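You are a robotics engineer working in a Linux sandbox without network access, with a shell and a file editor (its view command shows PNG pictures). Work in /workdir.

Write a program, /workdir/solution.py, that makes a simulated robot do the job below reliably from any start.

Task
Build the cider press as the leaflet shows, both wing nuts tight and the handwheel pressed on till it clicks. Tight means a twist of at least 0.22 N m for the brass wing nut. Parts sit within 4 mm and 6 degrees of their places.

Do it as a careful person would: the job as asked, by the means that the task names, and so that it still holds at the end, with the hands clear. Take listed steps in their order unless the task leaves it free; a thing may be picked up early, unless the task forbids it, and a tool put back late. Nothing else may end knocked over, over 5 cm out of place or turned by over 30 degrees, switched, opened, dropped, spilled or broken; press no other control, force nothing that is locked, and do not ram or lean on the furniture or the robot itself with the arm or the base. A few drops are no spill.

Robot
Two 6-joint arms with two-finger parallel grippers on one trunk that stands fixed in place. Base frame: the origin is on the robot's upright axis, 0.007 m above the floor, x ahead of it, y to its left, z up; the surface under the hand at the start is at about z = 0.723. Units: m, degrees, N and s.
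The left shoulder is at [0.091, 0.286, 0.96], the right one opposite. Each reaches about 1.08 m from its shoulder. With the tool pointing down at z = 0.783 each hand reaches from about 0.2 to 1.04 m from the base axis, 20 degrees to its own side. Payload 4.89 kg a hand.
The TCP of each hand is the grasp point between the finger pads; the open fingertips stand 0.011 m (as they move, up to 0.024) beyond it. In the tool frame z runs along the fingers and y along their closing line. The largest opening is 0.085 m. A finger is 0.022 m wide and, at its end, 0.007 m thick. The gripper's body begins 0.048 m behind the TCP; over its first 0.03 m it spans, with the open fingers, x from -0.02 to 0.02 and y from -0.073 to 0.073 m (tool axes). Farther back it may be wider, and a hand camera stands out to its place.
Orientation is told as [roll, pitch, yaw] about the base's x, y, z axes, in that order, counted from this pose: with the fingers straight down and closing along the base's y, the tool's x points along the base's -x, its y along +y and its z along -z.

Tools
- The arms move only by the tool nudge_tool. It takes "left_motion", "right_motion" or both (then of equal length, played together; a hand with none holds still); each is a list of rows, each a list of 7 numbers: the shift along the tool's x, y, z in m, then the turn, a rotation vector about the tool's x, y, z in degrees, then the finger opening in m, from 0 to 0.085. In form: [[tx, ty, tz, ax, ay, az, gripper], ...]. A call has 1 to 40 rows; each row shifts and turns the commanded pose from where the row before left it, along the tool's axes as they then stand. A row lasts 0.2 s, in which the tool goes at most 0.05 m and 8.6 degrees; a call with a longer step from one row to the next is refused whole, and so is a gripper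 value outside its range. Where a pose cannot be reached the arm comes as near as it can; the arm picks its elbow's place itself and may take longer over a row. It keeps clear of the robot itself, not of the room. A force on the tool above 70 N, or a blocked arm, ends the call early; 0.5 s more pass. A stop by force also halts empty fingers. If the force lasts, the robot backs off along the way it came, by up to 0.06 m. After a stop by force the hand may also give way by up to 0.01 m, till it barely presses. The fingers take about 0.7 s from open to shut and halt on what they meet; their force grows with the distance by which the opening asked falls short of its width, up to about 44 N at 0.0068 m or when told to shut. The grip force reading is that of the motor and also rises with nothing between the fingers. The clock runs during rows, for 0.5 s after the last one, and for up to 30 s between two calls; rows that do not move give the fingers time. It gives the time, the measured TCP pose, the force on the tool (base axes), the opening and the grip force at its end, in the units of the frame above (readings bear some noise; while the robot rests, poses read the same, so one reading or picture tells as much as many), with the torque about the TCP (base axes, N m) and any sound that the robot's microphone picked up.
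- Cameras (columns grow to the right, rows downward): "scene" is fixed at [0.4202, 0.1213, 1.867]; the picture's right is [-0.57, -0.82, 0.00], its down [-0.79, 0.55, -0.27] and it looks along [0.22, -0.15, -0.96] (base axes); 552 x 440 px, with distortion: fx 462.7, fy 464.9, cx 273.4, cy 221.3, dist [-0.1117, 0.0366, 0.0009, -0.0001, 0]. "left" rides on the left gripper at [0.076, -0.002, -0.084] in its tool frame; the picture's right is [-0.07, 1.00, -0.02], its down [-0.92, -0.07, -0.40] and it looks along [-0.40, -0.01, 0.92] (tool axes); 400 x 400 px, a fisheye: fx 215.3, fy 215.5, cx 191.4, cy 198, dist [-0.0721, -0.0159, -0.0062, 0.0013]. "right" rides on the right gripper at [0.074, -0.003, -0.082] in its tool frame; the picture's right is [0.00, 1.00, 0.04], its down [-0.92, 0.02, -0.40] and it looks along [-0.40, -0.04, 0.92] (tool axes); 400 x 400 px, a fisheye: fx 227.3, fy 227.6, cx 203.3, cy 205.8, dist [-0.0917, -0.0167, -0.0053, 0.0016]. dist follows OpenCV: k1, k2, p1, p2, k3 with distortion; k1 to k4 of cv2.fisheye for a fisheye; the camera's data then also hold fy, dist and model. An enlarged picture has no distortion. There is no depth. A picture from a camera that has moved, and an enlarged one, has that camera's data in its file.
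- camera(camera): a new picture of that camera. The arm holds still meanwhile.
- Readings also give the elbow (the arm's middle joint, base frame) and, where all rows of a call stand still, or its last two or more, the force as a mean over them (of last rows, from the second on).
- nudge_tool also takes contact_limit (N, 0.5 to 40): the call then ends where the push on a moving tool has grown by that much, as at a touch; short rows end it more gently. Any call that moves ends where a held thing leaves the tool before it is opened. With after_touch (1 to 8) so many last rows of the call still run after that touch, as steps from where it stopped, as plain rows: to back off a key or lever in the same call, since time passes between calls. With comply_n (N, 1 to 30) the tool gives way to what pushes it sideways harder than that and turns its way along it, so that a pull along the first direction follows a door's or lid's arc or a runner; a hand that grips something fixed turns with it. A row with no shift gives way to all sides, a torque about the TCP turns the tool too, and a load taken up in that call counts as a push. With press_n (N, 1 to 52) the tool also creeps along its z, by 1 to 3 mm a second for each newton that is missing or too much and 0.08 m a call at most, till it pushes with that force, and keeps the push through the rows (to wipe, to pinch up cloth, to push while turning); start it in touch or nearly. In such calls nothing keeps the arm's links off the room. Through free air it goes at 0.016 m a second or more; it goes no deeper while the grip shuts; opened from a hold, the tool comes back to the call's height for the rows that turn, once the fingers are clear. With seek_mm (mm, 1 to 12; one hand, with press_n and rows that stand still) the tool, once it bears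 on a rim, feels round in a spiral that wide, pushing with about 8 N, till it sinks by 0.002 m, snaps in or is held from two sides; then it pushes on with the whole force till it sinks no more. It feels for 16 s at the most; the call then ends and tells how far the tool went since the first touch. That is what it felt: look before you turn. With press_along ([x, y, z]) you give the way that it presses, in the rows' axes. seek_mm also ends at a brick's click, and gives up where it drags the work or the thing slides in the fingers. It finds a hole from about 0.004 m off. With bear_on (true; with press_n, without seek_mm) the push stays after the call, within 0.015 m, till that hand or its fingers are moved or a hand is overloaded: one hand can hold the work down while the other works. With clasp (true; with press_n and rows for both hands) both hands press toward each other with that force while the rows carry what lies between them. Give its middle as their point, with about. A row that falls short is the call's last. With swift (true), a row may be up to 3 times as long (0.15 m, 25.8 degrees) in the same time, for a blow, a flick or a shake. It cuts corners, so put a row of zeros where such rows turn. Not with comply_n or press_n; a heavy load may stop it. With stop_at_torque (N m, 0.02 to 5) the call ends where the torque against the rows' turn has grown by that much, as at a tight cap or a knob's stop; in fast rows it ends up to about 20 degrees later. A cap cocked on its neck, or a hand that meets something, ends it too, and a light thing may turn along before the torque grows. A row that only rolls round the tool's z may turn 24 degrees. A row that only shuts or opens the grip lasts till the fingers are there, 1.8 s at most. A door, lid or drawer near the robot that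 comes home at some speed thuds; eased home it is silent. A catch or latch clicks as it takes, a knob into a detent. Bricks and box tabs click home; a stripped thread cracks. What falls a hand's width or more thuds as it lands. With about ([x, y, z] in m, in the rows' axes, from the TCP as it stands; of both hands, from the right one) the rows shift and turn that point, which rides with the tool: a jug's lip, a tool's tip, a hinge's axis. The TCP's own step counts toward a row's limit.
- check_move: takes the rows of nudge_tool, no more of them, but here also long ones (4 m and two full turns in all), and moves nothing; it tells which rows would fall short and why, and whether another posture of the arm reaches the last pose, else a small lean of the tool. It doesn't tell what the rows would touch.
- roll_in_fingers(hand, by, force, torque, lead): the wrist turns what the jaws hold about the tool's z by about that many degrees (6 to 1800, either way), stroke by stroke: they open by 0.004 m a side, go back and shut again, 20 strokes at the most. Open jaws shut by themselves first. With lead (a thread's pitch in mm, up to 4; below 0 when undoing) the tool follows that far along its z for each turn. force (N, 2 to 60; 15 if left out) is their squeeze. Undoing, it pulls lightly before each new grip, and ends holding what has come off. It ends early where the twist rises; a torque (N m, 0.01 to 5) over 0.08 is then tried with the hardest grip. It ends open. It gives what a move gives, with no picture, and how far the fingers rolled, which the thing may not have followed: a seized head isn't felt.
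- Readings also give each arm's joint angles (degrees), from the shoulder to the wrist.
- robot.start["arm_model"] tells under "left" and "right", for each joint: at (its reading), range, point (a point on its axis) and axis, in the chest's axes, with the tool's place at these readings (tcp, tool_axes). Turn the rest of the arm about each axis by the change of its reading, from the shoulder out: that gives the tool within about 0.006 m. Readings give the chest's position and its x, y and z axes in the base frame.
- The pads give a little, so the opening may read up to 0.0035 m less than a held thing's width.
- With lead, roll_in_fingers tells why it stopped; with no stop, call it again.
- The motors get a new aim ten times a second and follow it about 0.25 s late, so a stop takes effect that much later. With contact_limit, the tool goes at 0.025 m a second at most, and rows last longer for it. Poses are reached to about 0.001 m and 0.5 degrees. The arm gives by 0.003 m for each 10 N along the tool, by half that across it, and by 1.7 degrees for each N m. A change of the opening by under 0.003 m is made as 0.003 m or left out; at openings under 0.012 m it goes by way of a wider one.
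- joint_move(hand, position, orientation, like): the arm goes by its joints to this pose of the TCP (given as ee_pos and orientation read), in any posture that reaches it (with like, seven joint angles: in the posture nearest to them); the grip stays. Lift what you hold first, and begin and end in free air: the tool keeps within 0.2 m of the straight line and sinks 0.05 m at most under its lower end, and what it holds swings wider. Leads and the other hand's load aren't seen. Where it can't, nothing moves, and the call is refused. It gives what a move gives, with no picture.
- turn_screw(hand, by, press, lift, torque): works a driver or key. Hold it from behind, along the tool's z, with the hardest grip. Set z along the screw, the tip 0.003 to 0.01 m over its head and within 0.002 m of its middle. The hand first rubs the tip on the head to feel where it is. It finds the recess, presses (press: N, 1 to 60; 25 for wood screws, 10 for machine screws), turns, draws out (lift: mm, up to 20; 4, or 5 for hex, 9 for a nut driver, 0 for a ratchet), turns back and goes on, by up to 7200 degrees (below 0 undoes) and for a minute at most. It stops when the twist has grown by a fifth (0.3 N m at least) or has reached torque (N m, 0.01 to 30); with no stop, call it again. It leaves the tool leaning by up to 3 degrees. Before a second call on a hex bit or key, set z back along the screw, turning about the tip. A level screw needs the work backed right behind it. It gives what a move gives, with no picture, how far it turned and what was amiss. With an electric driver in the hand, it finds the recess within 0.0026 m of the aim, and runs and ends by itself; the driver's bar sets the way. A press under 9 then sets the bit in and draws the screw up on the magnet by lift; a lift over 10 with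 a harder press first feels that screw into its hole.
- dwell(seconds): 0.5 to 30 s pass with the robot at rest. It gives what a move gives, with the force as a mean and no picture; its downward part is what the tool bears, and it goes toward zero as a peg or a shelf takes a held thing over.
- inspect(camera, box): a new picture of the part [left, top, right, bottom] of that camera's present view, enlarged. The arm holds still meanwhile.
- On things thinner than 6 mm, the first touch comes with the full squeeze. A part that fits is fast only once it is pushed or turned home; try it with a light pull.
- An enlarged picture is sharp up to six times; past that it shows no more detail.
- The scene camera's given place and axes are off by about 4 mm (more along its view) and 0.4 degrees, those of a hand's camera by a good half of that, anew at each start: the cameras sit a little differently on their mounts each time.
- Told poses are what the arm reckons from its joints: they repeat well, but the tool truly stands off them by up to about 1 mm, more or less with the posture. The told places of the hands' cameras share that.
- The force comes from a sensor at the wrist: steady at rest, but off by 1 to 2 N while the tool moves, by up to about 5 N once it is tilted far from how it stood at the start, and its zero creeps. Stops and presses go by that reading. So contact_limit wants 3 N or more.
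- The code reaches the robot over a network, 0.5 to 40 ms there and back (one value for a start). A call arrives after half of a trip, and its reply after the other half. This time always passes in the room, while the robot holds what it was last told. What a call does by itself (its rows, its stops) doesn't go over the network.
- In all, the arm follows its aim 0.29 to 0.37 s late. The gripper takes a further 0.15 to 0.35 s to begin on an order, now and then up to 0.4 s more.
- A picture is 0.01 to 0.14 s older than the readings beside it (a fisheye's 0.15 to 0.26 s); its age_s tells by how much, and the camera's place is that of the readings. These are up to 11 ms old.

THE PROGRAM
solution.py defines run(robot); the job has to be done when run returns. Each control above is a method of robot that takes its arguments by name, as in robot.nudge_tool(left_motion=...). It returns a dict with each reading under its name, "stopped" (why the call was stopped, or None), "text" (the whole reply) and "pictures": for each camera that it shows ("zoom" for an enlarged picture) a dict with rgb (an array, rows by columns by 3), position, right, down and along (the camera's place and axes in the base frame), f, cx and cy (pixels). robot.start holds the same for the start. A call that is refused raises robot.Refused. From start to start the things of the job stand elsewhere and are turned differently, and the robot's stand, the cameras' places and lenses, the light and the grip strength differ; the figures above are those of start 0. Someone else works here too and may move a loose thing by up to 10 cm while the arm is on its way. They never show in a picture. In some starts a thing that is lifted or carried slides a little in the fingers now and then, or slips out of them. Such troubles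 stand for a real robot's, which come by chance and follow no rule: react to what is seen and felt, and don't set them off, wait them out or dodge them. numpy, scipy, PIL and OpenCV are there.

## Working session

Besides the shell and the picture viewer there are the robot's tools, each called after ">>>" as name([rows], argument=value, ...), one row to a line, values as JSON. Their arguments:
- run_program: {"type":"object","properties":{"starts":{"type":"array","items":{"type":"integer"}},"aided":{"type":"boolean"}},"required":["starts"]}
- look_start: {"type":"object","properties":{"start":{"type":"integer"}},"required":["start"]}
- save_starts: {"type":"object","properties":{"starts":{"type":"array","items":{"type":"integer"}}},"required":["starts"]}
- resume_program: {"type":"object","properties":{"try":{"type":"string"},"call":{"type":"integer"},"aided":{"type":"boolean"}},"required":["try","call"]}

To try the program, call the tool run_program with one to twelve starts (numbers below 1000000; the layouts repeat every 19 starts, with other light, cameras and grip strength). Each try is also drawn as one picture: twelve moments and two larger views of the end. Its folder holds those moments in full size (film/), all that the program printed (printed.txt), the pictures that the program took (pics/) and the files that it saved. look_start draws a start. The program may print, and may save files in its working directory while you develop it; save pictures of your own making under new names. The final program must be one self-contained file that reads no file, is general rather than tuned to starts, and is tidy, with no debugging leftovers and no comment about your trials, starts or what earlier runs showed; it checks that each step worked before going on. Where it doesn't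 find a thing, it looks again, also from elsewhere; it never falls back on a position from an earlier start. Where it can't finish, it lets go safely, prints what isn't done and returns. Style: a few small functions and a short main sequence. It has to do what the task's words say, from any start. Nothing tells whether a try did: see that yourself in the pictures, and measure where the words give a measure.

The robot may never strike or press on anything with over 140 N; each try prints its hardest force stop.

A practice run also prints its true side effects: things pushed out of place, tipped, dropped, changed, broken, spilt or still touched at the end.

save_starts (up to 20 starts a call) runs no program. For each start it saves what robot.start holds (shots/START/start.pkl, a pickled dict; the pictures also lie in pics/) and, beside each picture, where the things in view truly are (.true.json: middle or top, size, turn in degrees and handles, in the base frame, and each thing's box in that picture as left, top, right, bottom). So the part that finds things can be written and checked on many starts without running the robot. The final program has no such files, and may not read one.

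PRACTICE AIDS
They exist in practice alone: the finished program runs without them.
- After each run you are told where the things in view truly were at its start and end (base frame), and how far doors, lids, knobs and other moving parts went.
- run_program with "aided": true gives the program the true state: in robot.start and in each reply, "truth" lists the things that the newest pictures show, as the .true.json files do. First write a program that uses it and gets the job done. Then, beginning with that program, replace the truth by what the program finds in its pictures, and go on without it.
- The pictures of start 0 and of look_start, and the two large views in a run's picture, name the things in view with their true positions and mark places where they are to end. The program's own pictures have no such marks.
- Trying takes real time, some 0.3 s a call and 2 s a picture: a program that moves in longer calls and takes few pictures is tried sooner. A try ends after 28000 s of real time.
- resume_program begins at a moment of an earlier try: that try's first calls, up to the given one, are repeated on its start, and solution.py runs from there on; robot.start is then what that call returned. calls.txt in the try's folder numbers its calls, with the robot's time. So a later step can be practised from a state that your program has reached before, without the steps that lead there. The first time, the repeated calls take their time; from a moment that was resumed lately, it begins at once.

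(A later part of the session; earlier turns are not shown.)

```bash
cd /workdir && cat src/70_job.py src/90_main.py
```

```text
# ---------------------------------------------------------------- handling parts

TIGHT = 0.4


def draw_near(bench):
    """Where the far pockets are out of easy reach, hooks the shut fingers into the ring and pulls the base a little."""
    base, arm = bench.base, bench.nearer(bench.base.middle)
    above = np.array([base.pose @ shift(55 * polar(a) + 136 * Z) @ DOWN for a in range(0, 360, 10)])
    pull = min(np.min([a.stretch(above) for a in bench.arms], 0).max() - STRETCH + 15, 38)
    if pull > 12:
        hook = base.pose @ shift((26 + tip_depth(0)) * Z) @ DOWN
        arm.grip(0)
        travel(bench, arm, hook)
        arm.move(hook @ shift((45 * base.scale - 11 + pull) * X), pace=4, rest=2)
        bench.base = base.at(base.pose @ shift(-pull * X))
        arm.go(hook @ shift(pull * X), rest=2)
        arm.go(*arm.ascent(arm.aim, 100))


def take(bench, move):
    """Picks the part up, after a last look that it is still there."""
    arm, grip, part = move.arm, move.grip, move.part.at(move.start)
    make_way(bench, bench.other(arm))
    arm.opening = grip.opening
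    travel(bench, arm, arm.ascent(part.pose @ grip.pose @ BACK, 0)[0])
    part = part.refined([arm.look(part.cloud, 10)], [2, 2, 0.3, 0.3, 0.3, 2], (4, 3, 2), bench.cover(move.part))
    if part.support < 0.35:
        bench.doubted.append(part)
        raise Trouble(f"the {part.name} isn't where it was")
    pose = part.pose @ grip.pose
    arm.move(pose @ shift(-30 * Z), pose, contact_limit=6)
    unloaded = arm.torque
    if norm(arm.at[:3, 3] - pose[:3, 3]) < 3:
        arm.grip(0)
    if not -2.5 < arm.width - grip.width < 2 or abs(arm.torque - unloaded)[2] > 0.45:
        bench.missed.append((part.middle, pose))
        bench.doubted += [part] * (arm.width < 1)
        raise Trouble(f"the fingers didn't get the {part.name}")
    arm.held = part.at(inv(grip.pose))


def let_go(arm, opening):
    arm.grip(opening)
    arm.held = None
    arm.move(*[arm.ascent(arm.aim @ shift(-back * Z), 0)[0] for back in (20, 40, 60)])


def set_down(bench, move):
    """Puts the held part down on the board."""
    arm = move.arm
    pose = move.goal @ inv(arm.held.pose)
    make_way(bench, bench.other(arm))
    travel(bench, arm, shift(15 * Z) @ pose)
    arm.move(shift(-4 * Z) @ pose, pace=2, contact_limit=4)
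    tips_up = move.goal[2, 2] > move.part.landings[-1][2, 2] - 0.01
    bench.loose.append(move.part.at(frame(move.goal[:3, 3], Z, move.goal[:3, 0]) if tips_up else move.goal))
    bench.loose[-1].support = move.part.support
    let_go(arm, move.grip.opening)


def tease(bench, part):
    """Presses the shut fingertips on a part that no hand can grip, and draws it into the open."""
    arm, room = call(bench, part.middle), Room(bench, part)
    heights = part.cloud @ (Z + 0.1 * polar(137.5 * len(bench.missed)))
    top = part.cloud[heights > heights.max() - 2.5].mean(0)
    poses = [arm.posed(top - tip_depth(0) * z, z, spin) for spin in range(-90, 91, 15)
             for z in [unit(lean * X - Z) for lean in (0, 0.25, 0.5, 0.8)]]
    pose = min(poses, key=lambda pose: awkwardness(arm, pose, 30) - 5 * min(room.clearance(arm, pose, 0), 6))
    arm.grip(0)
    travel(bench, arm, shift(20 * Z) @ pose)
    arm.move(shift(-25 * Z) @ pose, pace=1.2, contact_limit=3)
    arm.move(*[arm.aim] * 4, shift(way_into_open(bench, part)) @ arm.aim, pace=3, press_n=4, comply_n=7)
    part.pose = shift((arm.at - pose)[:3, 3] * [1, 1, 0]) @ part.pose
    arm.move(*arm.ascent(arm.aim, 60))


def lookout(bench, arm, swing=0):
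    """A pose from which this hand's camera sees the press from the side, swung outward round it by so much."""
    middle = apply(bench.base.pose, 100 * Z)
    return shift(middle) @ turn(-arm.side * swing * Z) @ shift(-middle) @ arm.viewpoint(middle, 430, 60)


def measure(bench, arm):
    """Finds with both hands' cameras how the held part sits in the fingers; returns how far the hand truly is off.

    The twelve numbers fitted are the shifts of this hand and of the other one, and the part's play in the fingers."""
    part, cover = arm.load(arm.at), bench.cover()
    views = [a.look(part.cloud, 25) for a in (arm, bench.other(arm))]
    exact = [bench.base] + named(bench.built, "screw beam")
    press = {v: np.vstack([thing.outline(v, bench.cover(thing) + [part]) for thing in exact]) for v in views}
    camera = lambda x, view: shift(-x[:3] if view is views[0] else -x[3:6])
    posed = lambda x: shift(x[:3]) @ arm.at @ twist(x[6:]) @ arm.held.pose

    def fitted(slide, tilt):
        x = np.r_[np.zeros(6), -slide * arm.at[2, :3], tilt * Y]
        for reaches in ((4, 3, 2), (1.5, 1, 0.8)):
            held = {v: moved(inv(posed(x)), part.at(posed(x)).outline(v, cover)) for v in views}
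            outline_of = lambda x, v: moved(camera(x, v), np.vstack([press[v], moved(posed(x), held[v])]))
            x, _ = fit(views, outline_of, [0.8] * 6 + [3, 0.3, 3, 1, 3, 1], reaches, x)
        return np.mean([support(v, moved(camera(x, v) @ posed(x), held[v])) for v in views]), x

    fits = map(fitted, (0, 4, 8, 12, 1, 1), (0, 0, 0, 0, 4, -4))
    share, x = max(fits, key=lambda found: found[0] - 0.005 * norm(found[1][6:9]) - 0.03 * norm(found[1][9:]))
    if share < 0.3:
        raise Trouble(f"the {part.name} isn't over the press as it should be")
    arm.held = part.at(twist(x[6:]) @ arm.held.pose)
    return shift(x[:3])


def seat(bench, move):
    """Lowers the held part into its seat; where it stands on the rim, lifts it and tries a little beside."""
    arm, hover, threaded = move.arm, shift((move.part.entry + 7) * Z), move.part.name == "wing nut"
    goal = move.goal @ turn(threaded * (arm.spin(move.goal @ move.grip.pose) + 100) * Z)
    leave_edge(bench, arm)
    travel(bench, arm, arm.ascent(hover @ goal @ inv(arm.held.pose), 8)[-1])
    lookouts = [lookout(bench, bench.other(arm), swing) for swing in (0, 50, 25)]
    lookouts.sort(key=lambda pose: -min(abs(pose[:3, 2] @ arm.at[:3, 1]), 0.5))
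    for attempt in range(10):
        watch(bench, bench.other(arm), lookouts[attempt // 2 % 2])
        error = measure(bench, arm)
        pose = shift(0.55 * attempt ** 0.5 * polar(137.5 * attempt)) @ inv(error) @ goal @ inv(arm.held.pose)
        arm.go(hover @ pose, pace=8, rest=2)
        arm.go(hover @ pose)
        arm.move(shift(-8 * Z) @ pose, pace=2, contact_limit=5)
        if threaded:
            arm.play([arm.aim] * 3, press_n=5, comply_n=1.5)
            arm.roll(180, 10, press_n=4, comply_n=1.5, stop_at_torque=0.12)
        if arm.at[2, 3] < pose[2, 3] + min(4, move.part.entry / 2):
            return let_go(arm, move.grip.opening)
        arm.go(shift(5 * Z) @ arm.aim, hover @ pose, pace=8)
    raise Trouble(f"the {move.part.name} doesn't go in")


def carry(bench, step, fair):
    """Brings a part one grip nearer to its seat; tells whether it is there."""
    goal, parts = bench.base.pose @ step.seat, named(bench.loose, step.kind.name)
    in_the_way = [part for part in parts if norm(part.middle[:2] - bench.base.pose[:2, 3]) < 90]
    if not (parts := in_the_way or well_seen(parts) or parts):
        raise Trouble(f"no {step.kind.name} is in sight")
    move = parts[1:] and plan(bench, parts, goal, fair)[0]
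    part = examine(bench, move.part if move else parts[0])
    move, final = plan(bench, [part], goal, fair)
    if not move or sum(norm(part.middle - place) < 10 for place, _ in bench.missed) % 3 == 2:
        bench.missed.append((part.middle, part.pose))
        move, final = opening_up(bench, part), False
    if not move:
        return tease(bench, part)
    take(bench, move)
    (bench.loose if move.part is part else bench.built).remove(move.part)
    try:
        (seat if final else set_down)(bench, move)
    finally:
        if move.arm.held:
            set_down(bench, way_out(bench, move))
    return final


def press_views(bench):
    """Views of the whole press from both hands; they also tell whether its base has crept."""
    views = []
    for arm in bench.arms:
        watch(bench, arm, lookout(bench, arm))
    for arm in bench.arms:
        views.append(arm.look(np.vstack([bench.base.cloud, apply(bench.base.pose, 250 * Z)])))
    relocate(bench, views)
    for view in views:
        view.pose[:3, 3] -= align(view, bench.base.outline(view, bench.cover(bench.base)), 1.5, (3, 2, 1))[0]
    return views


def seated(bench, step, views, least):
    """The step's part, if at least this share of its outline shows in its seat."""
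    plays = [UPRIGHT] if step.kind.name != "wing nut" else [
        shift(-z * Z) @ turn(a * Z) for z in (-2, 0, 2, 4.5, 7) for a in range(0, 180, 15)]
    parts = [step.kind.at(bench.base.pose @ step.seat @ play) for play in plays]
    cover = [thing for thing in bench.cover() if norm(thing.middle - parts[0].middle) > 10]
    part = plainest(part.refined(views, [0.7, 0.7, 1, 1, 1, 3], (3, 2), cover) for part in parts)
    return part if part.support >= least else None


def count_staves(bench):
    """Strikes a stave off the built parts where the green of an empty pocket shows in its place."""
    staves = named(bench.built, "oak stave")
    views = look_twice(bench, np.vstack([stave.cloud for stave in staves]), 380, 13)
    for stave in staves:
        foot = apply(stave.pose @ shift(35 * Z) @ ON_SIDE, ground(0 * Z, [6, 12], 3))
        if any(green(view.colours(foot)).mean() > 0.5 for view in views):
            bench.built.remove(stave)
            raise Trouble("a stave is missing from the basket")


def tighten(bench, nut):
    """Turns the wing nut down its stud, half a turn with each grip, till it is tight."""
    grip, arm = nut.grips[0], bench.nearer(nut.middle)
    start = min(nut.pose @ nut.turns, key=lambda pose: abs(arm.spin(pose @ grip.pose) + 75))
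    take(bench, Move(0, arm, grip, nut, start, start))
    axis = lambda: apply(arm.at, 30 * Z) + 0.1 * arm.force
    for stroke in range(20):
        before, by = axis(), min(80 - arm.spin(arm.aim), 180)
        giving = {"press_n": 4, "comply_n": 1.5} if stroke < 2 else {"comply_n": 1.5} if stroke < 4 else {}
        if arm.roll(by, 10 if stroke < 7 else 5, stop_at_torque=0.12, **giving) and twist_home(arm):
            nut.pose = arm.at @ inv(grip.pose)
            return let_go(arm, 20)
        centre = (before + axis()) / 2
        again = frame([*centre[:2], arm.at[2, 3] - 0.3 * (stroke >= 2)], -Z, -arm.at[:3, 0])
        arm.held = None
        if arm.spin(arm.aim) > 10:
            arm.grip(52)
            arm.roll(-180, 22)
            arm.go(again)
            arm.grip(0)
    raise Trouble("the wing nut doesn't get tight")


def twist_home(arm):
    """Turns on in small steps till the twist, read at rest, says tight."""
    while arm.spin(arm.aim) < 165:
        arm.play([arm.aim @ turn(2.5 * Z)] * 3)
        if abs(arm.torque[2]) > TIGHT:
            return True
    return False


def press_home(bench, wheel):
    """Presses on the handwheel's middle with shut fingers till it clicks."""
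    top = apply(wheel.pose, 24 * wheel.scale * Z)
    arm, clicked = call(bench, top), False
    pose = arm.posed(top + tip_depth(0) * Z, -Z, 0)
    arm.grip(0)
    travel(bench, arm, shift(15 * Z) @ pose)
    arm.move(shift(-5 * Z) @ pose, pace=2, contact_limit=5)
    for force in (15, 25, 35, 45, 52, 52):
        clicked = "snap" in arm.reply.get("heard", "")
        arm.play([arm.aim] * 6, press_n=force)
        if clicked:
            break
    arm.aim = arm.at
    arm.move(*arm.ascent(arm.at, 40))
    if not clicked:
        raise Trouble("the handwheel doesn't click")


# ---------------------------------------------------------------- the job

Step = namedtuple("Step", "kind seat fasten check_first", defaults=[None, None])


def leaflet(bench):
    """The leaflet's steps, one for each part; of the staves' pockets, those hardest to reach come first."""
    scale, far_arm = bench.base.scale, bench.other(bench.nearer(bench.base.middle))
    place = lambda point, yaw=0: shift(scale * point) @ turn(yaw * Z)
    pockets = [place(55.25 * polar(a) + TRAY_FLOOR * Z, a + 90) for a in range(15, 360, 30)]
    pockets.sort(key=lambda pocket: -norm((bench.base.pose @ pocket)[:3, 3] - far_arm.shoulder))
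    stave, nut = make_stave(scale), make_nut(scale)
    return [Step(make_hoop(scale), place(TRAY_FLOOR * Z)),
            Step(make_plate(scale), place(TRAY_FLOOR * Z)),
            *[Step(stave, pocket) for pocket in pockets],
            Step(make_top_hoop(scale), place((TRAY_FLOOR + 100 - 13.4) * Z), check_first=count_staves),
            Step(make_beam(scale), place((POST_SHOULDER - 31.2) * Z, 90)),
            *[Step(nut, place(y * Y + (POST_TIP - 4.5) * Z, 90), tighten) for y in (POST_OUT, -POST_OUT)],
            Step(make_wheel(scale), place((POST_SHOULDER + 47.8) * Z), press_home)]


def fit_part(bench, step, count):
    """Does one step; with fewer than this count of its parts lying about, one may be in the seat already."""
    if step.check_first:
        step.check_first(bench)
    part = len(named(well_seen(bench.loose), step.kind.name)) < count and seated(bench, step, press_views(bench), 0.46)
    if not part and any(carry(bench, step, fair) for fair in (35, 35, 45, 65, 90, 120)):
        part = seated(bench, step, press_views(bench), 0.36)
    if not part:
        raise Trouble(f"the {step.kind.name} isn't in its place")
    if step.fasten:
        step.fasten(bench, part)
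    part.step = step
    bench.built.append(part)


def not_done(bench, steps):
    return [step for step in steps if not any(part.step is step for part in bench.built)]


def free_hands(bench):
    """Lowers what a hand still holds till it rests, and lets go."""
    for arm in bench.arms:
        if arm.held:
            arm.move(shift((bench.table.pose - arm.aim)[2, 3] * Z) @ arm.aim, pace=5, contact_limit=4)
        if arm.opening < OPEN:
            let_go(arm, min(arm.width + 12, OPEN))


def build(bench, steps):
    """Works through the steps; after a mishap it frees the hands and looks over the table anew."""
    for _ in range(30):
        with reported():
            sweep(bench, [step.kind for step in not_done(bench, steps)])
            while left := not_done(bench, steps):
                fit_part(bench, left[0], sum(step.kind is left[0].kind for step in left))
            return
        with reported():
            free_hands(bench)


def run(robot):
    bench = Bench(robot)
    with reported():
        survey(bench)
    if not bench.base:
        return print("Not done: all of the leaflet's steps")
    steps = leaflet(bench)
    with reported():
        draw_near(bench)
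    build(bench, steps)
    for arm in bench.arms:
        with reported():
            make_way(bench, arm)
    left = [step.kind.name for step in not_done(bench, steps)]
    print("Not done: " + ", ".join(left) if left else "The press is built.")
```

```bash
cd /workdir && cat src/60_plan.py src/40_press.py
```

```text
# ---------------------------------------------------------------- planning

Move = namedtuple("Move", "cost arm grip part start goal")
BACK = shift(-60 * Z)
SPARE_SPOTS = (-70, 135), (-60, 375), (65, 150), (65, 240), (65, 330), (130, 270)


class Room:
    """The free room between the things on the table."""

    def __init__(self, bench, but=None):
        self.furniture = bench.table, bench.surroundings
        self.points = np.vstack([thing.cloud for thing in bench.things(but)])
        self.tree = cKDTree(self.points)

    def to_furniture(self, points):
        return min(piece.gap(points, 80).min() for piece in self.furniture)

    def gap(self, points):
        return min(self.tree.query(points, distance_upper_bound=80)[0].min(), self.to_furniture(points))

    def clearance(self, arm, pose, opening):
        fingers, camera = hand(opening).at(pose), CAMERA.at(pose)
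        return min(self.to_furniture(fingers.cloud) + 1.5, fingers.gap(self.points).min(),
                   self.to_furniture(camera.cloud) - 5, camera.gap(self.points).min() - 5,
                   self.gap(arm.bones(pose)) - 55)

    def clearances(self, arm, part, grip):
        """Those met as the open hand comes to the part, and as the shut one rises with it."""
        pose = part.pose @ grip.pose
        for back in range(0, 61, 15):
            yield self.clearance(arm, pose @ shift(-back * Z), grip.opening)
            yield 8 * hand(grip.opening).at(pose @ shift(-back * Z)).gap(part.cloud).min()
        for raised in arm.ascent(pose, 125):
            yield self.clearance(arm, raised, grip.width) + 2
            if norm(raised[:2, 3] - pose[:2, 3]) > 1:
                yield self.gap(part.at(raised @ inv(grip.pose)).cloud)

    def lets_pass(self, arm, pose, margin):
        if arm.held and self.gap(arm.load(pose).cloud) < margin:
            return False
        return self.clearance(arm, pose, round(arm.width if arm.held else arm.opening)) > margin

    def route(self, arm, goal, margin):
        """The ways up from the hand and from the goal, to the least height at which the way between them is free."""
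        for height in max(arm.aim[2, 3], goal[2, 3]) + np.arange(0, 300, 20):
            up, down = (arm.ascent(pose, height - pose[2, 3]) for pose in (arm.aim, goal))
            if all(self.lets_pass(arm, pose, margin) for pose in up[-1:] + arm.path(up[-1], down[-1], 1.6 * margin)):
                break
        return up, down


def travel(bench, arm, goal):
    """Takes the hand up, across and down to the goal; with a part or in a tight place, it feels its way down."""
    if norm(untwist(inv(goal) @ arm.at)) > 2:
        room = Room(bench)
        up, down = room.route(arm, goal, 15)
        if arm.held or not room.lets_pass(arm, goal, 10):
            arm.go(*up, up[-1], down[-1])
            arm.go(*down[::-1], rest=2, contact_limit=10)
        else:
            arm.go(*up, up[-1], down[-1], *down[::-1], rest=2)


def watch(bench, arm, pose):
    arm.opening = OPEN
    travel(bench, arm, pose)


def leave_edge(bench, arm):
    """Carries a part that stood near the table's front edge to the middle of the board, no higher than need be."""
    way = 60 - apply(inv(bench.table.pose), arm.load(arm.aim).middle)[0]
    if way > 20:
        up, down = Room(bench).route(arm, shift(way * bench.table.pose[:3, 0] + 46 * Z) @ arm.aim, 8)
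        arm.go(*up, up[-1], up[-1], down[-1], pace=30)


def make_way(bench, arm):
    """Takes the hand home; by its joints, if it gets stuck high in the air."""
    try:
        travel(bench, arm, arm.home)
    except Trouble:
        if arm.reply["stopped"] or arm.at[2, 3] < bench.table.pose[2, 3] + 200:
            raise
        arm.swing_home()


def call(bench, point):
    """The arm that is nearer to the point; the other one makes way."""
    make_way(bench, bench.other(bench.nearer(point)))
    return bench.nearer(point)


def awkwardness(arm, poses, lift):
    """What it costs to bring the hand to these poses and to lift it straight up from there."""
    tilt, spin = angle(poses[..., :3, 2], -Z), abs(arm.spin(poses))
    across = -arm.side * heading(arm.wrist(poses[..., :3, 3], poses[..., :3, 2])[0] - arm.shoulder)
    stretch = np.max([arm.stretch(p) for p in (poses, shift(lift * Z) @ poses)], 0)
    cost = tilt / 10 + (tilt / 30) ** 2 + (spin / 120) ** 2 + np.maximum(stretch - 780, 0) / 10
    return np.where((tilt < 72) & (spin < 165) & (across < 50) & (stretch < STRETCH), cost, np.inf)


def misses(bench, poses):
    """How often a grip has failed at about each of these poses."""
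    return sum((abs(abs(inv(pose) @ poses) - np.eye(4)) < [0.3, 0.3, 0.3, 5]).all((-1, -2)) for _, pose in bench.missed)


def best_end(room, arm, part, grip, poses, costs, limit):
    """Of these poses of the part, the one at which the hand has the easiest time: (cost, pose)."""
    best = limit, None
    for index in np.argsort(costs):
        if costs[index] >= best[0]:
            break
        cost = 0
        for clearance in room.clearances(arm, part.at(poses[index]), grip):
            cost = max(cost, costs[index] + np.interp(clearance, [-1, 1.5, 2, 3, 6], [120, 30, 4, 2, 0]))
            if cost >= best[0]:
                break
        else:
            best = cost, poses[index]
    return best


def best_move(bench, parts, grips, goals, limit):
    """The easiest way to bring one of these like parts to one of the goals (pose, cost) in a single grip, or None."""
    best, kind = Move(limit, *[None] * 5), parts[0]
    holds, doubts = np.array([[grip.pose] for grip in grips]), np.array([[grip.cost] for grip in grips])
    ends, tolls = map(np.array, zip(*[(pose @ alike, cost) for pose, cost in goals for alike in kind.turns]))
    rooms, options = {part: Room(bench, part) for part in parts + [None]}, []
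    placing = cache(lambda arm, g: awkwardness(arm, ends @ holds[g], kind.entry + 8) + tolls)
    best_goal = cache(lambda arm, g: best_end(rooms[None], arm, kind, grips[g], ends, placing(arm, g), best.cost))
    for part, arm in product(parts, bench.arms):
        poses, way = part.pose @ kind.turns @ holds, norm(part.middle - ends[tolls.argmin(), :3, 3])
        in_front = min(max(other.middle[0] for other in parts) - part.middle[0], 150)
        taking = awkwardness(arm, poses, 30) + doubts + 12 * misses(bench, poses) + way / 100 + in_front / 15
        options += [(taking[g].min() + placing(arm, g).min(), part, arm, g, taking[g])
                    for g in np.flatnonzero(taking.min(1) < np.inf)]
    for least, part, arm, g, taking in sorted(options, key=lambda option: option[0]):
        if least + 1 >= best.cost:
            break
        cost, start = best_end(rooms[part], arm, kind, grips[g], part.pose @ kind.turns, taking, best.cost)
        if cost < best.cost and cost + best_goal(arm, g)[0] < best.cost:
            best = Move(cost + best_goal(arm, g)[0], arm, grips[g], part, start, best_goal(arm, g)[1])
    return best if best.arm else None


def spare_places(bench, kind, lie):
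    """Poses in which a part could be put down on a free spot of the board, with the cost of a crowded spot."""
    room = Room(bench)
    spots = [(x, side * y, 0) for x, y in SPARE_SPOTS for side in (1, -1)]
    yaws = [0] if len(kind.turns) == len(ROUND) and lie[2, 2] > 0.99 else range(-165, 180, 30)
    parts = [kind.at(bench.table.pose @ shift(spot) @ turn(yaw * Z) @ lie) for spot, yaw in product(spots, yaws)]
    return [(part.pose, max(90 - room.tree.query(part.middle + 70 * Z)[0], 0) / 4) for part in parts
            if room.tree.query(part.cloud)[0].min() > 12 and room.to_furniture(part.cloud + Z) > 0]


def onward(bench, kind, start, goal):
    """About what it costs to bring a part from there to the goal with a firm grip."""
    holds = np.array([[grip.pose] for grip in kind.grips if grip.firm and grip.cost < 12])
    return min(sum(awkwardness(arm, pose @ kind.turns @ holds, 30).min(1) for pose in (start, goal)).min()
               for arm in bench.arms)


def detours(bench, part, goal):
    """Places to put a part down on its way to the goal, with their costs: first upright ones, then lying ones."""
    yield [(pose, cost + 2 * onward(bench, part, pose @ inv(landing), goal) + 10 * (1 - landing[2, 2]))
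           for landing in part.landings for pose, cost in spare_places(bench, part, landing)]
    lies = [(rest.pose, 4) for rest in part.rests[1:]] + [(part.floored(turn(untwist(part.pose)[3:])), 12)]
    yield [(pose, cost + norm(pose[:3, 3] - goal[:3, 3]) / 100 + 4 * pose[0, 2] + toll)
           for lie, toll in lies for pose, cost in spare_places(bench, part, lie)]


def plan(bench, parts, goal, fair):
    """The next move toward the goal, and whether it gets there or only to a place from which another grip can.

    A move that costs more than what is fair is the last resort."""
    parts = sorted(parts, key=lambda part: norm(part.middle - goal[:3, 3]))
    for limit in (fair, 120):
        if move := best_move(bench, parts, [grip for grip in parts[0].grips if grip.firm], [(goal, 0)], limit):
            return move, True
        for part in parts:
            for places, allowance in zip(detours(bench, part, goal), (15, 0)):
                if move := places and best_move(bench, [part], part.grips, places, limit + allowance):
                    return move, False
    return None, False


def opening_up(bench, part):
    """For a part that has fallen into the open basket, the move that takes the nearest stave out again; else None."""
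    staves = sorted(named(bench.built, "oak stave"), key=lambda stave: norm(stave.middle - part.middle))
    if norm(part.middle[:2] - bench.base.pose[:2, 3]) < 60 and not named(bench.built, "steel top hoop"):
        for stave in staves:
            if move := best_move(bench, [stave], stave.grips, spare_places(bench, stave, UPRIGHT), 60):
                return move


def way_into_open(bench, part):
    """A level shift along which the part can slide, and after which there is room for a finger all round it."""
    around, compass = bench.things(part) + [bench.table], polar(np.arange(0, 360, 10))
    blocked = lambda way: any(thing.gap(part.cloud + way + 2 * Z).min() < -0.5 for thing in around)

    def cost(way):
        crowding = 3 * sum(map(blocked, spaced(0 * Z, way, 8))) + sum(map(blocked, way + 12 * compass[::4]))
        end = part.middle + way
        return crowding + 99 * off_table(bench, end) + norm(way) / 50 + abs(end[0] - bench.table.pose[0, 3] - 40) / 40

    return min(np.vstack([length * compass for length in (15, 30, 60, 100, 150)]), key=cost)


def way_out(bench, move):
    """The move, turned aside to a spare place or else back to where the part came from."""
    places = spare_places(bench, move.part, UPRIGHT) + [(move.start, 20)]
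    poses, tolls = map(np.array, zip(*[(pose @ alike, cost) for pose, cost in places for alike in move.part.turns]))
    costs = awkwardness(move.arm, poses @ move.grip.pose, 30) + tolls
    return move._replace(goal=best_end(Room(bench), move.arm, move.part, move.grip, poses, costs, np.inf)[1])


# ---------------------------------------------------------------- the press's base
# Sizes are those of a press with 100 mm staves; the press at hand is larger or smaller by its scale.
# The base's frame lies on the board under the ring's middle, with y toward the left post.

TRAY_FLOOR, RIM_TOP, RING_TOP, POST_OUT, POST_SHOULDER, POST_TIP = 18, 28.6, 37, 109.5, 157, 183
TABLE_TOP = box((-165, 600), (-800, 800), (-60, -12))


def ring_outline():
    """The top edges of the twelve pockets and of the tray round them."""
    inner, near, far, outer, half = 46.3, 50.1, 60.4, 63.8, 10.8
    edges = [((outer, -17), (outer, 17), 4), ((inner, 12), (inner, -12), 4), ((near, -half), (near, half), 4),
             ((far, half), (far, -half), 4), ((near, half), (far, half), 2), ((far, -half), (near, -half), 2)]
    pocket = np.vstack([line([*a, 0], [*b, 0], count, 1) for a, b, count in edges])
    rim = [circle(78.7, RIM_TOP - RING_TOP, 48, -1), circle(83.5, RIM_TOP - RING_TOP, 48)]
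    return np.vstack([moved(turn(a * Z), pocket) for a in range(15, 360, 30)] + rim)


def pad_outline():
    """The edges of the open fingers' pads, in the tool's frame."""
    one = np.vstack([line([11, 43.87, 7], [11, 43.87, -24], 10, 1), line([11, 48.94, -24], [11, 48.94, 2], 10, 1),
                     line([-8, 42.5, 11], [8, 42.5, 11], 10, 1), line([-11, 42.5, -22], [-11, 42.5, 7], 10, 1)])
    return np.vstack([one, one * [1, -1, 1, -1, 1, -1, 1]])


RING, PADS = ring_outline(), pad_outline()


def green_disc(view, grid):
    """Where the round green tray is on the grid."""
    step = norm(grid[1, 0] - grid[0, 0])
    radius = norm(ground(np.zeros(3), 96, step), axis=2)
    inside, around = radius < 80, (radius > 85) & (radius < 96)
    stencil = inside / inside.sum() - 0.4 * around / around.sum()
    score, cell = next(peaks(cv2.filter2D(green(view.colours(grid)), -1, stencil), 1, 1))
    if score < 0.5:
        raise Trouble("the press's base is not in sight")
    return grid[cell]


def survey_ring(arm, near, distance):
    """Corrects the hand camera's mount; returns the pose of the ring's top and the press's scale."""
    views = []
    for slant, aside, spin in ((35, 0, 0), (10, 25, 80), (10, -25, -80), (0, 0, 0)):
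        arm.move(arm.viewpoint(near, distance + slant + abs(aside), slant, aside, spin), rest=2)
        if not views:
            arm.fix = arm.fix @ mount_by_pads(arm.look(apply(arm.at, PADS[:, :3])), arm.at)
        views.insert(0, arm.look(near + 85 * polar(np.arange(0, 360, 30))))
    fix, ring, scale = calibrate(views, arm.look(apply(arm.at, PADS[:, :3])), arm.at, *rough_ring(views, near))
    arm.fix = arm.fix @ fix
    return ring, scale


def mount_by_pads(view, tool):
    outline_of = lambda x, v: moved(shift(-view.pose[:3, :3] @ x) @ tool, PADS)
    fits = [fit([view], outline_of, [3, 3, 3], (3, 2, 1.5, 1), start) for start in product((-4, 0, 4), repeat=3)]
    return shift(max(fits, key=lambda found: found[1])[0])


def rough_ring(views, near):
    """The ring as the first view shows it, at the depth and scale on which the other views agree."""
    grid = ground(green_disc(views[0], ground(near, 120, 1.5)), 100, 1)
    _, ring = scan(edge_field(views[:1], grid), grid, RING, range(-15, 15, 2))[0]
    x, _ = fit(views[:1], lambda x, v: moved(ring @ twist(x), RING), [30, 30, 30, 0, 0, 30], (4, 3, 2, 1))
    ring = ring @ twist(x)
    ray = ring[:3, 3] - views[0].eye

    def agreement(scale):
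        outline = moved(shift(ray * (scale - 1)) @ ring, scaled(scale, RING))
        return sum(align(view, outline, 1, (2.5, 1))[1] for view in views[1:])

    scale = max(np.arange(0.9, 1.1, 0.008), key=agreement)
    return shift(ray * (scale - 1)) @ ring, scale


def calibrate(views, pads, tool, ring, scale):
    """Fits the error of the camera's mount, the ring's pose and the scale to the views of the ring and of the pads."""
    def outline_of(x, view):
        undo = view.pose @ inv(twist(x[:6])) @ inv(view.pose)
        if view is pads:
            return moved(undo @ tool @ twist(x[13:19]), PADS)
        wander = x[19:].reshape(-1, 3)[views.index(view)]
        return moved(undo @ shift(wander) @ ring @ twist(x[6:12]), scaled(scale + x[12], RING))

    spread = np.r_[[1] * 3, [0.25] * 3, 10, 10, 10, 0, 0, 5, 0.03, [0.1] * 3, [0.05] * 3, [0.25] * 12]
    x, shares = fit(views + [pads], outline_of, spread, (3, 2, 1.5, 1, 0.7))
    if min(shares) < 0.55:
        raise Trouble("the press's base can't be made out")
    return twist(x[:6]), ring @ twist(x[6:12]), scale + x[12]


def make_base(scale):
    posts = [Tube(0, radius, low, high, y) for y in (-POST_OUT, POST_OUT)
             for radius, low, high in ((7, 15, POST_SHOULDER), (4, POST_SHOULDER, POST_TIP))]
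    feet = [box((-22.4, 22.4), ys, (0.5, 15)) for ys in ((78, 128), (-128, -78))]
    tray = [Tube(0, 83.4, 6.5, TRAY_FLOOR), Tube(78.8, 83.4, TRAY_FLOOR, RIM_TOP - 0.1),
            Tube(47, 65, TRAY_FLOOR, RING_TOP - 0.1), box((-112, -80), (-13, 13), (8, 25))]
    return Shape(scale, posts + feet, [moved(shift(RING_TOP * Z), RING)], tray)


def make_table(scale):
    """The board with its rails and the table under it, in the base's frame."""
    rails = [box((x - 2.7, x + 2.7), ys, (0, 10)) for x in (-74, -57, -16.5, 0.5) for ys in ((178, 330), (-330, -178))]
    return Shape(scale, rails + [box((-112, 200), (-419, 419), (-50, 0))], bulk=[TABLE_TOP])


def make_surroundings():
    """The table, the side walls, and the room behind the board that the leaflet and the can take up."""
    walls = [box((-600, 600), ys, (-60, 900)) for ys in ((765, 1200), (-1200, -765))]
    return Shape(1, walls + [Slab([(265, 60), (600, 60), (600, 300), (310, 300)], (-800, 300)),
                             box((240, 600), (-800, -420), (-60, 330)), TABLE_TOP])
```

```bash
cd /workdir && cat src/50_parts.py src/55_find.py
```

```text
# ---------------------------------------------------------------- the loose parts

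Grip = namedtuple("Grip", "pose width opening cost firm")
Rest = namedtuple("Rest", "pose level")
UPRIGHT, ON_SIDE, ON_EDGE, UPSIDE_DOWN = np.eye(4), turn(90 * X), turn(90 * Y), turn(180 * X)
ROUND, HALVES = [turn(a * Z) for a in range(0, 360, 15)], [UPRIGHT, turn(180 * Z)]
ANY_LEAN = range(-180, 180, 10)
PAD_CORNERS = [(depth, aside) for depth in (2.5, 4, 6) for aside in (0, -4.5, 4.5, -7, 7, -8.5, 8.5)]


class Part(Shape):
    """A kind of part: the turns that leave it alike, how deep it goes into its seat, how it lies and is gripped."""

    def __init__(self, name, turns, entry, *shape):
        super().__init__(*shape)
        self.name, self.turns, self.entry = name, np.array(turns), entry * self.scale
        self.rests, self.grips, self.landings = [], [], [UPRIGHT]

    def lies(self, orientation, level):
        """It may lie like this, with its plainest edges at this level."""
        self.rests.append(Rest(self.floored(orientation), level * self.scale))
        return self

    def rights_itself(self, tilt):
        """Let go at this tilt, it falls upright."""
        self.landings.append(self.floored(turn(tilt * X)))
        return self

    def fitted(self, views, others):
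        """The part as the views show it near this pose; oak and brass have to show their colour, too."""
        part = self.refined(views, [3, 3, 5, 10, 10, 10], spaced(max(np.median(self.half) / 7, 5), 1.5, 1), others)
        if views and self.name in ("oak stave", "wing nut"):
            inside = (3 * part.cloud[None] + part.middle) / 4
            part.support -= np.mean([~tawny(view.colours(inside)) for view in views]) / 2
        return part

    def sought(self, views, others):
        """The best fit from this pose and from poses that are shifted or tilted a little."""
        top, compass = shift(max(self.cloud, key=lambda point: point[2])), 7 * polar(np.arange(0, 360, 60))
        nudges = [shift(way) for way in (0 * Z, 10 * Z, -10 * Z, *compass)]
        nudges += [top @ turn(tilt) @ inv(top) for tilt in compass]
        return plainest(self.at(nudge @ self.pose).fitted(views, others) for nudge in nudges)

    def floored(self, orientation):
        low = apply(orientation, self.points)[:, 2].min()
        return shift(-apply(orientation, self.centre) * [1, 1, 0] - low * Z) @ orientation

    def gripped(self, point, closing, width, places, leans, cost=0, firm=True):
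        """It may be gripped at this point, at these places on the pads (from the tip, from the middle line)."""
        width, across = round(width * self.scale), np.cross(closing, Z - 1e-3 * X)
        contact = frame(self.scale * np.array(point), np.cross(across, closing), across)
        for (depth, aside), lean in product(places, leans):
            pose = contact @ turn(lean * Y) @ shift([aside, 0, tip_depth(width) - depth]) @ DOWN
            doubt = cost + 12 / depth + 12 / (11 - abs(aside))
            if hand(width + 3).at(pose).gap(self.points).min() > 0:
                self.grips += [Grip(pose @ flip, width, min(width + spare, OPEN), doubt + 25 / spare, firm)
                               for flip, spare in product(HALVES, (12, 7))]
        return self


def make_hoop(scale):
    part = Part("black foot hoop", ROUND, 19, scale, [Tube(68, 70.4, 0, 32.4)]).lies(UPRIGHT, 32)
    part.gripped((0, 69.2, 29), Y, 3, [(7.5, 0), (5.5, 0), (3.5, 0)], range(-20, 21, 10))
    return part.gripped((0, 69.2, 22), Y, 3, [(10, 0)], range(-50, 51, 10), firm=False)


def make_plate(scale):
    grooves = [circle(r, 6, int(r)) for r in (15.55, 17.55, 25, 27.05, 34.55, 36.5)]
    part = Part("drain plate", ROUND, 19, scale, [Tube(0, 44.7, 0, 6), Tube(0, 7.5, 6, 25.3)], grooves)
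    part.lies(UPRIGHT, 6).gripped((0, 0, 19), Y, 15, [(10, 0), (7, 0), (4, 0)], range(-50, 51, 10))
    part.lies(turn(155 * X), 18).rights_itself(45)
    return part.gripped((39, 0, 3), Z, 6, [(5, 0), (9, 0)], ANY_LEAN, 5, False)


def make_stave(scale):
    turns = HALVES + [shift(100 * scale * Z) @ UPSIDE_DOWN @ half for half in HALVES]
    part = Part("oak stave", turns, 19, scale, [Bar((21, 9.6, 100), 1.5)])
    part.lies(UPRIGHT, 100).lies(ON_SIDE, 9).lies(ON_EDGE, 21)
    for closing, width, cost in ((Y, 9.6, 0), (X, 21, 2)):
        part.gripped((0, 0, 88), closing, width, [(21, 0), (8, 0)], range(-40, 41, 5), cost)
        part.gripped((0, 0, 97), closing, width, [(2.5, 0)], [0], cost)
        for height in (85, 65):
            part.gripped((0, 0, height), closing, width, PAD_CORNERS, (-90, -60, -45, 45, 60, 90), cost + 100 / height)
    return part


def make_top_hoop(scale):
    part = Part("steel top hoop", ROUND, 13.4, scale, [Tube(62.8, 65.6, 0, 16.1), Tube(49.3, 65.6, 13.4, 16.1)])
    part.lies(UPRIGHT, 16).gripped((0, 57, 14.7), Y, 16.8, [(10.7, 0), (7, 0)], range(-50, 51, 10))
    return part.lies(UPSIDE_DOWN, 8).rights_itself(70).gripped((0, 64.2, 3), Y, 4, PAD_CORNERS, ANY_LEAN, 5, False)


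def make_beam(scale):
    solids = [box((-123.5, 123.5), (-13.3, 13.3), (31.2, 45.7)), Tube(0, 44, 0, 8), Tube(0, 7.5, 70, 77),
              Tube(0, 4.3, 77, 88)]
    holes = [moved(shift(x * X), circle(4.5, 45.7, 14)) for x in (-POST_OUT, POST_OUT)]
    part = Part("screw beam", HALVES, 26, scale, solids, holes, [Tube(0, 13, 45.7, 55), Tube(0, 5.5, 8, 70)])
    part.lies(UPRIGHT, 46).gripped((0, 0, 40), Y, 26.6, [(10, 0)], range(-40, 41, 10))
    for a in range(0, 180, 15):
        part.gripped((0, 0, 73.5), polar(a), 15, [(7, 0)], range(-60, 61, 5), 10)
    return part.lies(turn(116 * X), 25).rights_itself(35).gripped((0, 38, 4), Z, 8, [(10, 0)], ANY_LEAN, 10, False)


def make_nut(scale):
    wing = [(8.5, 3), (15, 5.6), (20, 15.3), (18, 21), (11.5, 20.3), (6.3, 11)]
    solids = [Tube(4, 9, 0, 11), Slab(wing, (-2, 2)), Slab([(-x, z) for x, z in wing[::-1]], (-2, 2))]
    part = Part("wing nut", HALVES, 4.5, scale, solids).lies(UPRIGHT, 15).lies(ON_SIDE, 11).lies(turn(125 * X), 10)
    part.gripped((0, 0, 16), Y, 4, [(4, 0)], [0])
    part.gripped((0, 0, 15.3), X, 40, PAD_CORNERS, range(0, 151, 10), 5, False)
    for side in (1, -1):
        part.gripped((14.6 * side, 0, 15.7), (0.882, 0, -0.471 * side), 10.1, PAD_CORNERS, range(0, 151, 10), 0, False)
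    for a in range(0, 180, 20):
        part.gripped((0, 0, 2), polar(a), 18, list(product((2, 5), (0, -9, 9))), range(0, 181, 15), 10, False)
    return part.rights_itself(20).gripped((0, 6.5, 5.5), Z, 11, PAD_CORNERS, ANY_LEAN, 3, False)


def make_wheel(scale):
    solids = [Tube(22, 27.5, 14, 25), Tube(0, 6.8, 20, 24), Tube(4.3, 11, 0, 13)]
    part = Part("handwheel", ROUND, 11, scale, solids, [circle(22, 20, 27)], [Tube(0, 25, 13, 20)]).lies(UPRIGHT, 24)
    part.gripped((0, 0, 19.5), Y, 55, [(10, 0), (5, 0)], range(-60, 61, 10))
    return part.lies(UPSIDE_DOWN, 11).rights_itself(70).gripped((0, 0, 17), Y, 55, PAD_CORNERS, ANY_LEAN, 5, False)


# ---------------------------------------------------------------- finding things

ABOVE = namedtuple("Camera", "eye")(2000 * Z)


class Bench:
    """What is known of the work place: the table, the press as far as it is built, and the loose parts."""

    def __init__(self, robot):
        self.arms = [Arm(robot, "left"), Arm(robot, "right")]
        self.robot, self.table, self.surroundings, self.base, self.footing = robot, None, None, None, np.eye(4)
        self.built, self.loose, self.doubted, self.missed = [], [], [], []

    def things(self, but=None):
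        return [thing for thing in [self.base] + self.built + self.loose if thing is not but]

    def known(self):
        return [self.base] + self.built + well_seen(self.loose)

    def grid(self, height):
        return ground(apply(self.table.pose, [35, 0, height]), [260, 560], 1.5)

    def cover(self, but=None):
        """All that may hide a thing from a camera."""
        return [thing for thing in self.known() if thing is not but] + [arm.hand for arm in self.arms]

    def carried(self, pose):
        """The built parts, were the base at this pose."""
        return [part.at(pose @ inv(self.base.pose) @ part.pose) for part in self.built]

    def nearer(self, point):
        return min(self.arms, key=lambda arm: norm(arm.shoulder - point))

    def other(self, arm):
        return self.arms[arm is self.arms[0]]


def survey(bench):
    """Finds the press's base, and with it the board on which it stands."""
    for arm in bench.arms:
        arm.move(arm.home)
    within_reach, found = ground(np.array([800, 50, 778]), [300, 500], 3), []
    picture = lambda camera: View(bench.robot.camera(camera=camera)["pictures"][camera])
    near = one_way_or_another(lambda camera: green_disc(picture(camera), within_reach), "scene", "left", "right")
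    for arm in bench.arms:
        ring, scale = one_way_or_another(lambda distance: survey_ring(arm, near, distance), 360, 310, 400)
        found.append([*untwist(ring @ shift(-RING_TOP * scale * Z)), scale])
        arm.move(arm.home)
    *place, scale = np.mean(found, 0)
    shapes = make_base(scale), make_table(scale), make_surroundings()
    bench.base, bench.table, bench.surroundings = (shape.at(twist(place)) for shape in shapes)


def look_twice(bench, points, distance, aside):
    """Two views of these points from above, one from either side; the hand leans away where room is short."""
    middle, room = points.mean(0), Room(bench)
    arm, views = call(bench, middle), []
    for lean in range(0, 21, 5):
        poses = [arm.viewpoint(middle, distance + 5 * lean, 8 + lean, way * aside + arm.side * lean,
                               -heading(middle - arm.shoulder)) for way in (1, -1)]
        if all(room.lets_pass(arm, pose, 15) for pose in poses):
            break
    for pose in poses:
        watch(bench, arm, pose)
        views.append(arm.look(points, 16))
    return views


def overview(bench, ys, xs):
    """Views of the patches of the table round these points."""
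    patches = [ground(apply(bench.table.pose, [x, y, 50]), [90, 105], 5).reshape(-1, 3) for y, x in product(ys, xs)]
    return [view for patch in patches for view in look_twice(bench, patch, 380, 13)]


def sweep(bench, kinds):
    """Looks over the whole table for parts of these kinds (a kind is listed once for each part)."""
    views = overview(bench, (440, 230, 0, -230, -440), (-60, 140))
    relocate(bench, seeing(views, bench.base, 0.1))
    relocate_board(bench, views)
    found = [settled(bench, part, views) for part in bench.loose]
    for attempt, floors in enumerate(((0, -11), (0, -11), (0, 20))):
        missing = sort_out(bench, kinds, found)
        if missing and attempt == 1:
            views += overview(bench, (-330, -165, 0, 165, 330), [40])
        blanked = (bench.known(), bench.known() + [bench.table], [bench.table])[attempt]
        unexplained = [view.without(blanked) for view in views]
        for kind, floor in product(missing, floors):
            places = sightings(bench, kind, unexplained, floor, kinds.count(kind) + 8)
            found += [settled(bench, part, views) for part in places]
    for kind in sort_out(bench, kinds, found):
        basket = apply(bench.base.pose, 60 * Z), 36
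        for point, within in [(point, 200) for point in oddities(bench, views)] + [basket]:
            found += tumbled(bench, kind.at(shift(point - kind.centre)), within, views)
    sort_out(bench, kinds, found)


def seeing(views, thing, share=0.4):
    return [view for view in views if view.share(thing.cloud) > share]


def named(parts, name):
    return [part for part in parts if part.name == name]


def well_seen(parts):
    return [part for part in parts if part.support > 0.52]


def plainest(things):
    return max(things, key=lambda thing: thing.support)


def relocate(bench, views):
    """Finds the press again, wherever it may have been pushed."""
    fitted = lambda pose: bench.base.at(pose).refined(views, [3, 3, 0, 0, 0, 2], (4, 3, 2), bench.carried(pose))
    base = fitted(bench.base.pose)
    if base.support < 0.5:
        grid, outline = ground(apply(base.pose, 20 * Z), 260, 1.5), base.at(shift(-20 * Z)).outline(ABOVE)
        places = scan(edge_field(views, grid, True), grid, outline[abs(outline[:, 2]) < 10], range(-40, 41, 2), 8, 4)
        base = plainest([base] + [fitted(pose @ shift(-20 * Z)) for _, pose in places])
    if base.support > 0.35:
        bench.base, bench.built = base, bench.carried(base.pose)


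def relocate_board(bench, views):
    """Finds the board again: it has stayed where it was, or has slid with the press on it."""
    fitted = lambda pose: bench.table.at(pose).refined(views, [3, 3, 0, 0, 0, 0.5], (5, 3, 2), bench.things(), pose)
    bench.table = plainest(map(fitted, (bench.table.pose, bench.base.pose @ bench.footing)))
    bench.footing = inv(bench.base.pose) @ bench.table.pose


def settled(bench, part, views):
    """The part as the views show it; it counts for less if its edges are the rails' or nothing was found there."""
    views, cover = seeing(views, part), [bench.base] + bench.built
    part = part.fitted(views, cover)
    if 0.37 < part.support < 0.55:
        part = part.sought(views, cover)
    if part.name == "oak stave" and abs(part.pose[2, 2]) < 0.5 and part.support > 0.38:
        off_rails = np.mean([support(view.without([bench.table]), part.outline(view, cover)) for view in views])
        part.support = min(part.support, max(off_rails + 0.15, part.support - 0.25))
    for other in named(bench.doubted, part.name):
        if norm(part.middle - other.middle) < 10:
            part.support = (part.support + 2 * 0.38) / 3
    return part


def sightings(bench, kind, views, floor, count):
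    """Where the views show something like the part lying at this height over the board."""
    for rest in kind.rests:
        level, grid = shift(-rest.level * Z) @ rest.pose, bench.grid(floor + rest.level)
        outline = kind.at(level).outline(ABOVE)
        outline = outline[abs(outline[:, 2]) < 8]
        alike = sum(angle(rest.pose[2, :3], rest.pose[2, :3] @ t[:3, :3]) < 1 for t in kind.turns)
        step = min(220 / norm(outline[:, :2], axis=1).max(), 10)
        yaws = [0] if alike == len(ROUND) else np.arange(0, 360 / alike, step)
        for score, pose in scan(edge_field(views, grid), grid, outline, yaws, count):
            if score > 0.2:
                yield kind.at(pose @ level)


def sort_out(bench, kinds, found):
    """Takes the best sightings that don't stand in each other as the loose parts; returns the kinds that fall short."""
    bench.loose, lying = [], lambda part: part.pose[2, 2] < 0.9
    for part in sorted(found, key=lambda part: 0.15 * lying(part) - part.support):
        if part.support > 0.38 and len(named(bench.loose, part.name)) < len(named(kinds, part.name)):
            solid = bench.things() + [bench.table] * int(lying(part))
            if resting(bench, part) and not any(clash(part, thing) for thing in solid):
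                bench.loose.append(part)
    return [kind for kind in dict.fromkeys(kinds) if len(named(well_seen(bench.loose), kind.name)) < kinds.count(kind)]


def off_table(bench, point):
    return bench.surroundings.gap(np.r_[point[:2], bench.table.pose[2, 3] - 35][None])[0] > -6


def resting(bench, part):
    """Whether the part rests on the table or on the press; one that is plain to see may lie on another part."""
    gaps = [thing.gap(part.cloud).min() for thing in [bench.table, bench.base] + bench.built]
    return gaps[0] > -6 and min(gaps) < (35 if part.support > 0.58 else 8) and not off_table(bench, part.middle)


def clash(part, thing):
    """Whether the two stand in each other, or are the same thing seen at two heights."""
    if np.mean(thing.gap(part.cloud + 3 * Z) < 0.5) > 0.2 or np.sum(part.gap(thing.cloud - 3 * Z) < -1.5) > 10:
        return True
    if abs(norm(part.half) / norm(thing.half) - 1) > 0.15:
        return False
    return (norm((part.middle - thing.middle) * [1, 1, 0.3]) < 1.8 * part.half.min()
            or np.median(cKDTree(thing.cloud[:, :2]).query(part.cloud[:, :2])[0]) < 5)


def oddities(bench, views):
    """Points on the table round which edges of several directions show that belong to no known thing."""
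    grid, blur = bench.grid(6), lambda image: cv2.GaussianBlur(image, (0, 0), 7)
    field = edge_field([view.without(bench.known() + [bench.table]) for view in views], grid, crisp=True)
    field *= (bench.table.gap(grid - 30 * Z) < 0) & (bench.surroundings.gap(grid + [50, 0, 60]) > 0)
    corners = blur(norm(field, axis=0)) - 0.9 * np.hypot(*map(blur, field))
    return [grid[cell] for _, cell in peaks(corners, 4, 20)]


def tumbled(bench, hint, within, views):
    """Sightings of the part lying any way up within this distance of the hint."""
    size, views = norm(hint.half), seeing(views, hint)
    grid = ground(np.zeros(3), 1.8 * size, size / 30)
    rolls = [0] if len(hint.turns) == len(ROUND) else range(0, 180, 20)
    tips = range(10, 180, 20) if hint.turns[:, 2, 2].min() > 0 else range(10, 91, 10)
    lies = [turn(tip * X) @ turn(roll * Z) @ shift(-hint.centre) for tip, roll in product(tips, rolls)]
    outlines = [hint.at(lie).outline(ABOVE) for lie in lies]
    for view in sorted(views, key=lambda view: -view.share(hint.middle + grid.reshape(-1, 3)))[:2]:
        plane = frame(hint.middle, view.eye - hint.middle, X)
        field = edge_field([view], apply(plane, grid))
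        guesses = [(score, hint.at(plane @ pose @ lie)) for outline, lie in zip(outlines, lies)
                   for score, pose in scan(field, grid, outline, range(0, 360, 10), 6) if norm(pose[:3, 3]) < within]
        for _, part in sorted(guesses, key=lambda guess: -guess[0])[:12]:
            yield in_depth(bench, part, view, views)


def in_depth(bench, part, view, views):
    """Moves a part that one view shows along its line of sight till the other views show it too."""
    part = part.refined([view], [3, 3, 3, 8, 8, 8], (3, 2), [bench.base] + bench.built)
    outlines = [(v, part.outline(v)) for v in views]
    lifts = [shift(way * unit(view.eye - part.middle)) for way in range(-20, 41, 2)]
    lift = max(lifts, key=lambda lift: sum(support(v, moved(lift, outline), 1) for v, outline in outlines))
    return settled(bench, part.at(lift @ part.pose), views)


def examine(bench, part):
    """Takes a closer look at a loose part."""
    seen = part.sought(look_twice(bench, part.cloud, 260, 22), bench.cover(part) + [bench.table])
    if seen.support < 0.42 or any(clash(seen, like) for like in named(bench.built, part.name)):
        bench.doubted.append(part)
        raise Trouble(f"the {part.name} isn't where it was")
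    bench.loose[bench.loose.index(part)] = seen
    return seen
```

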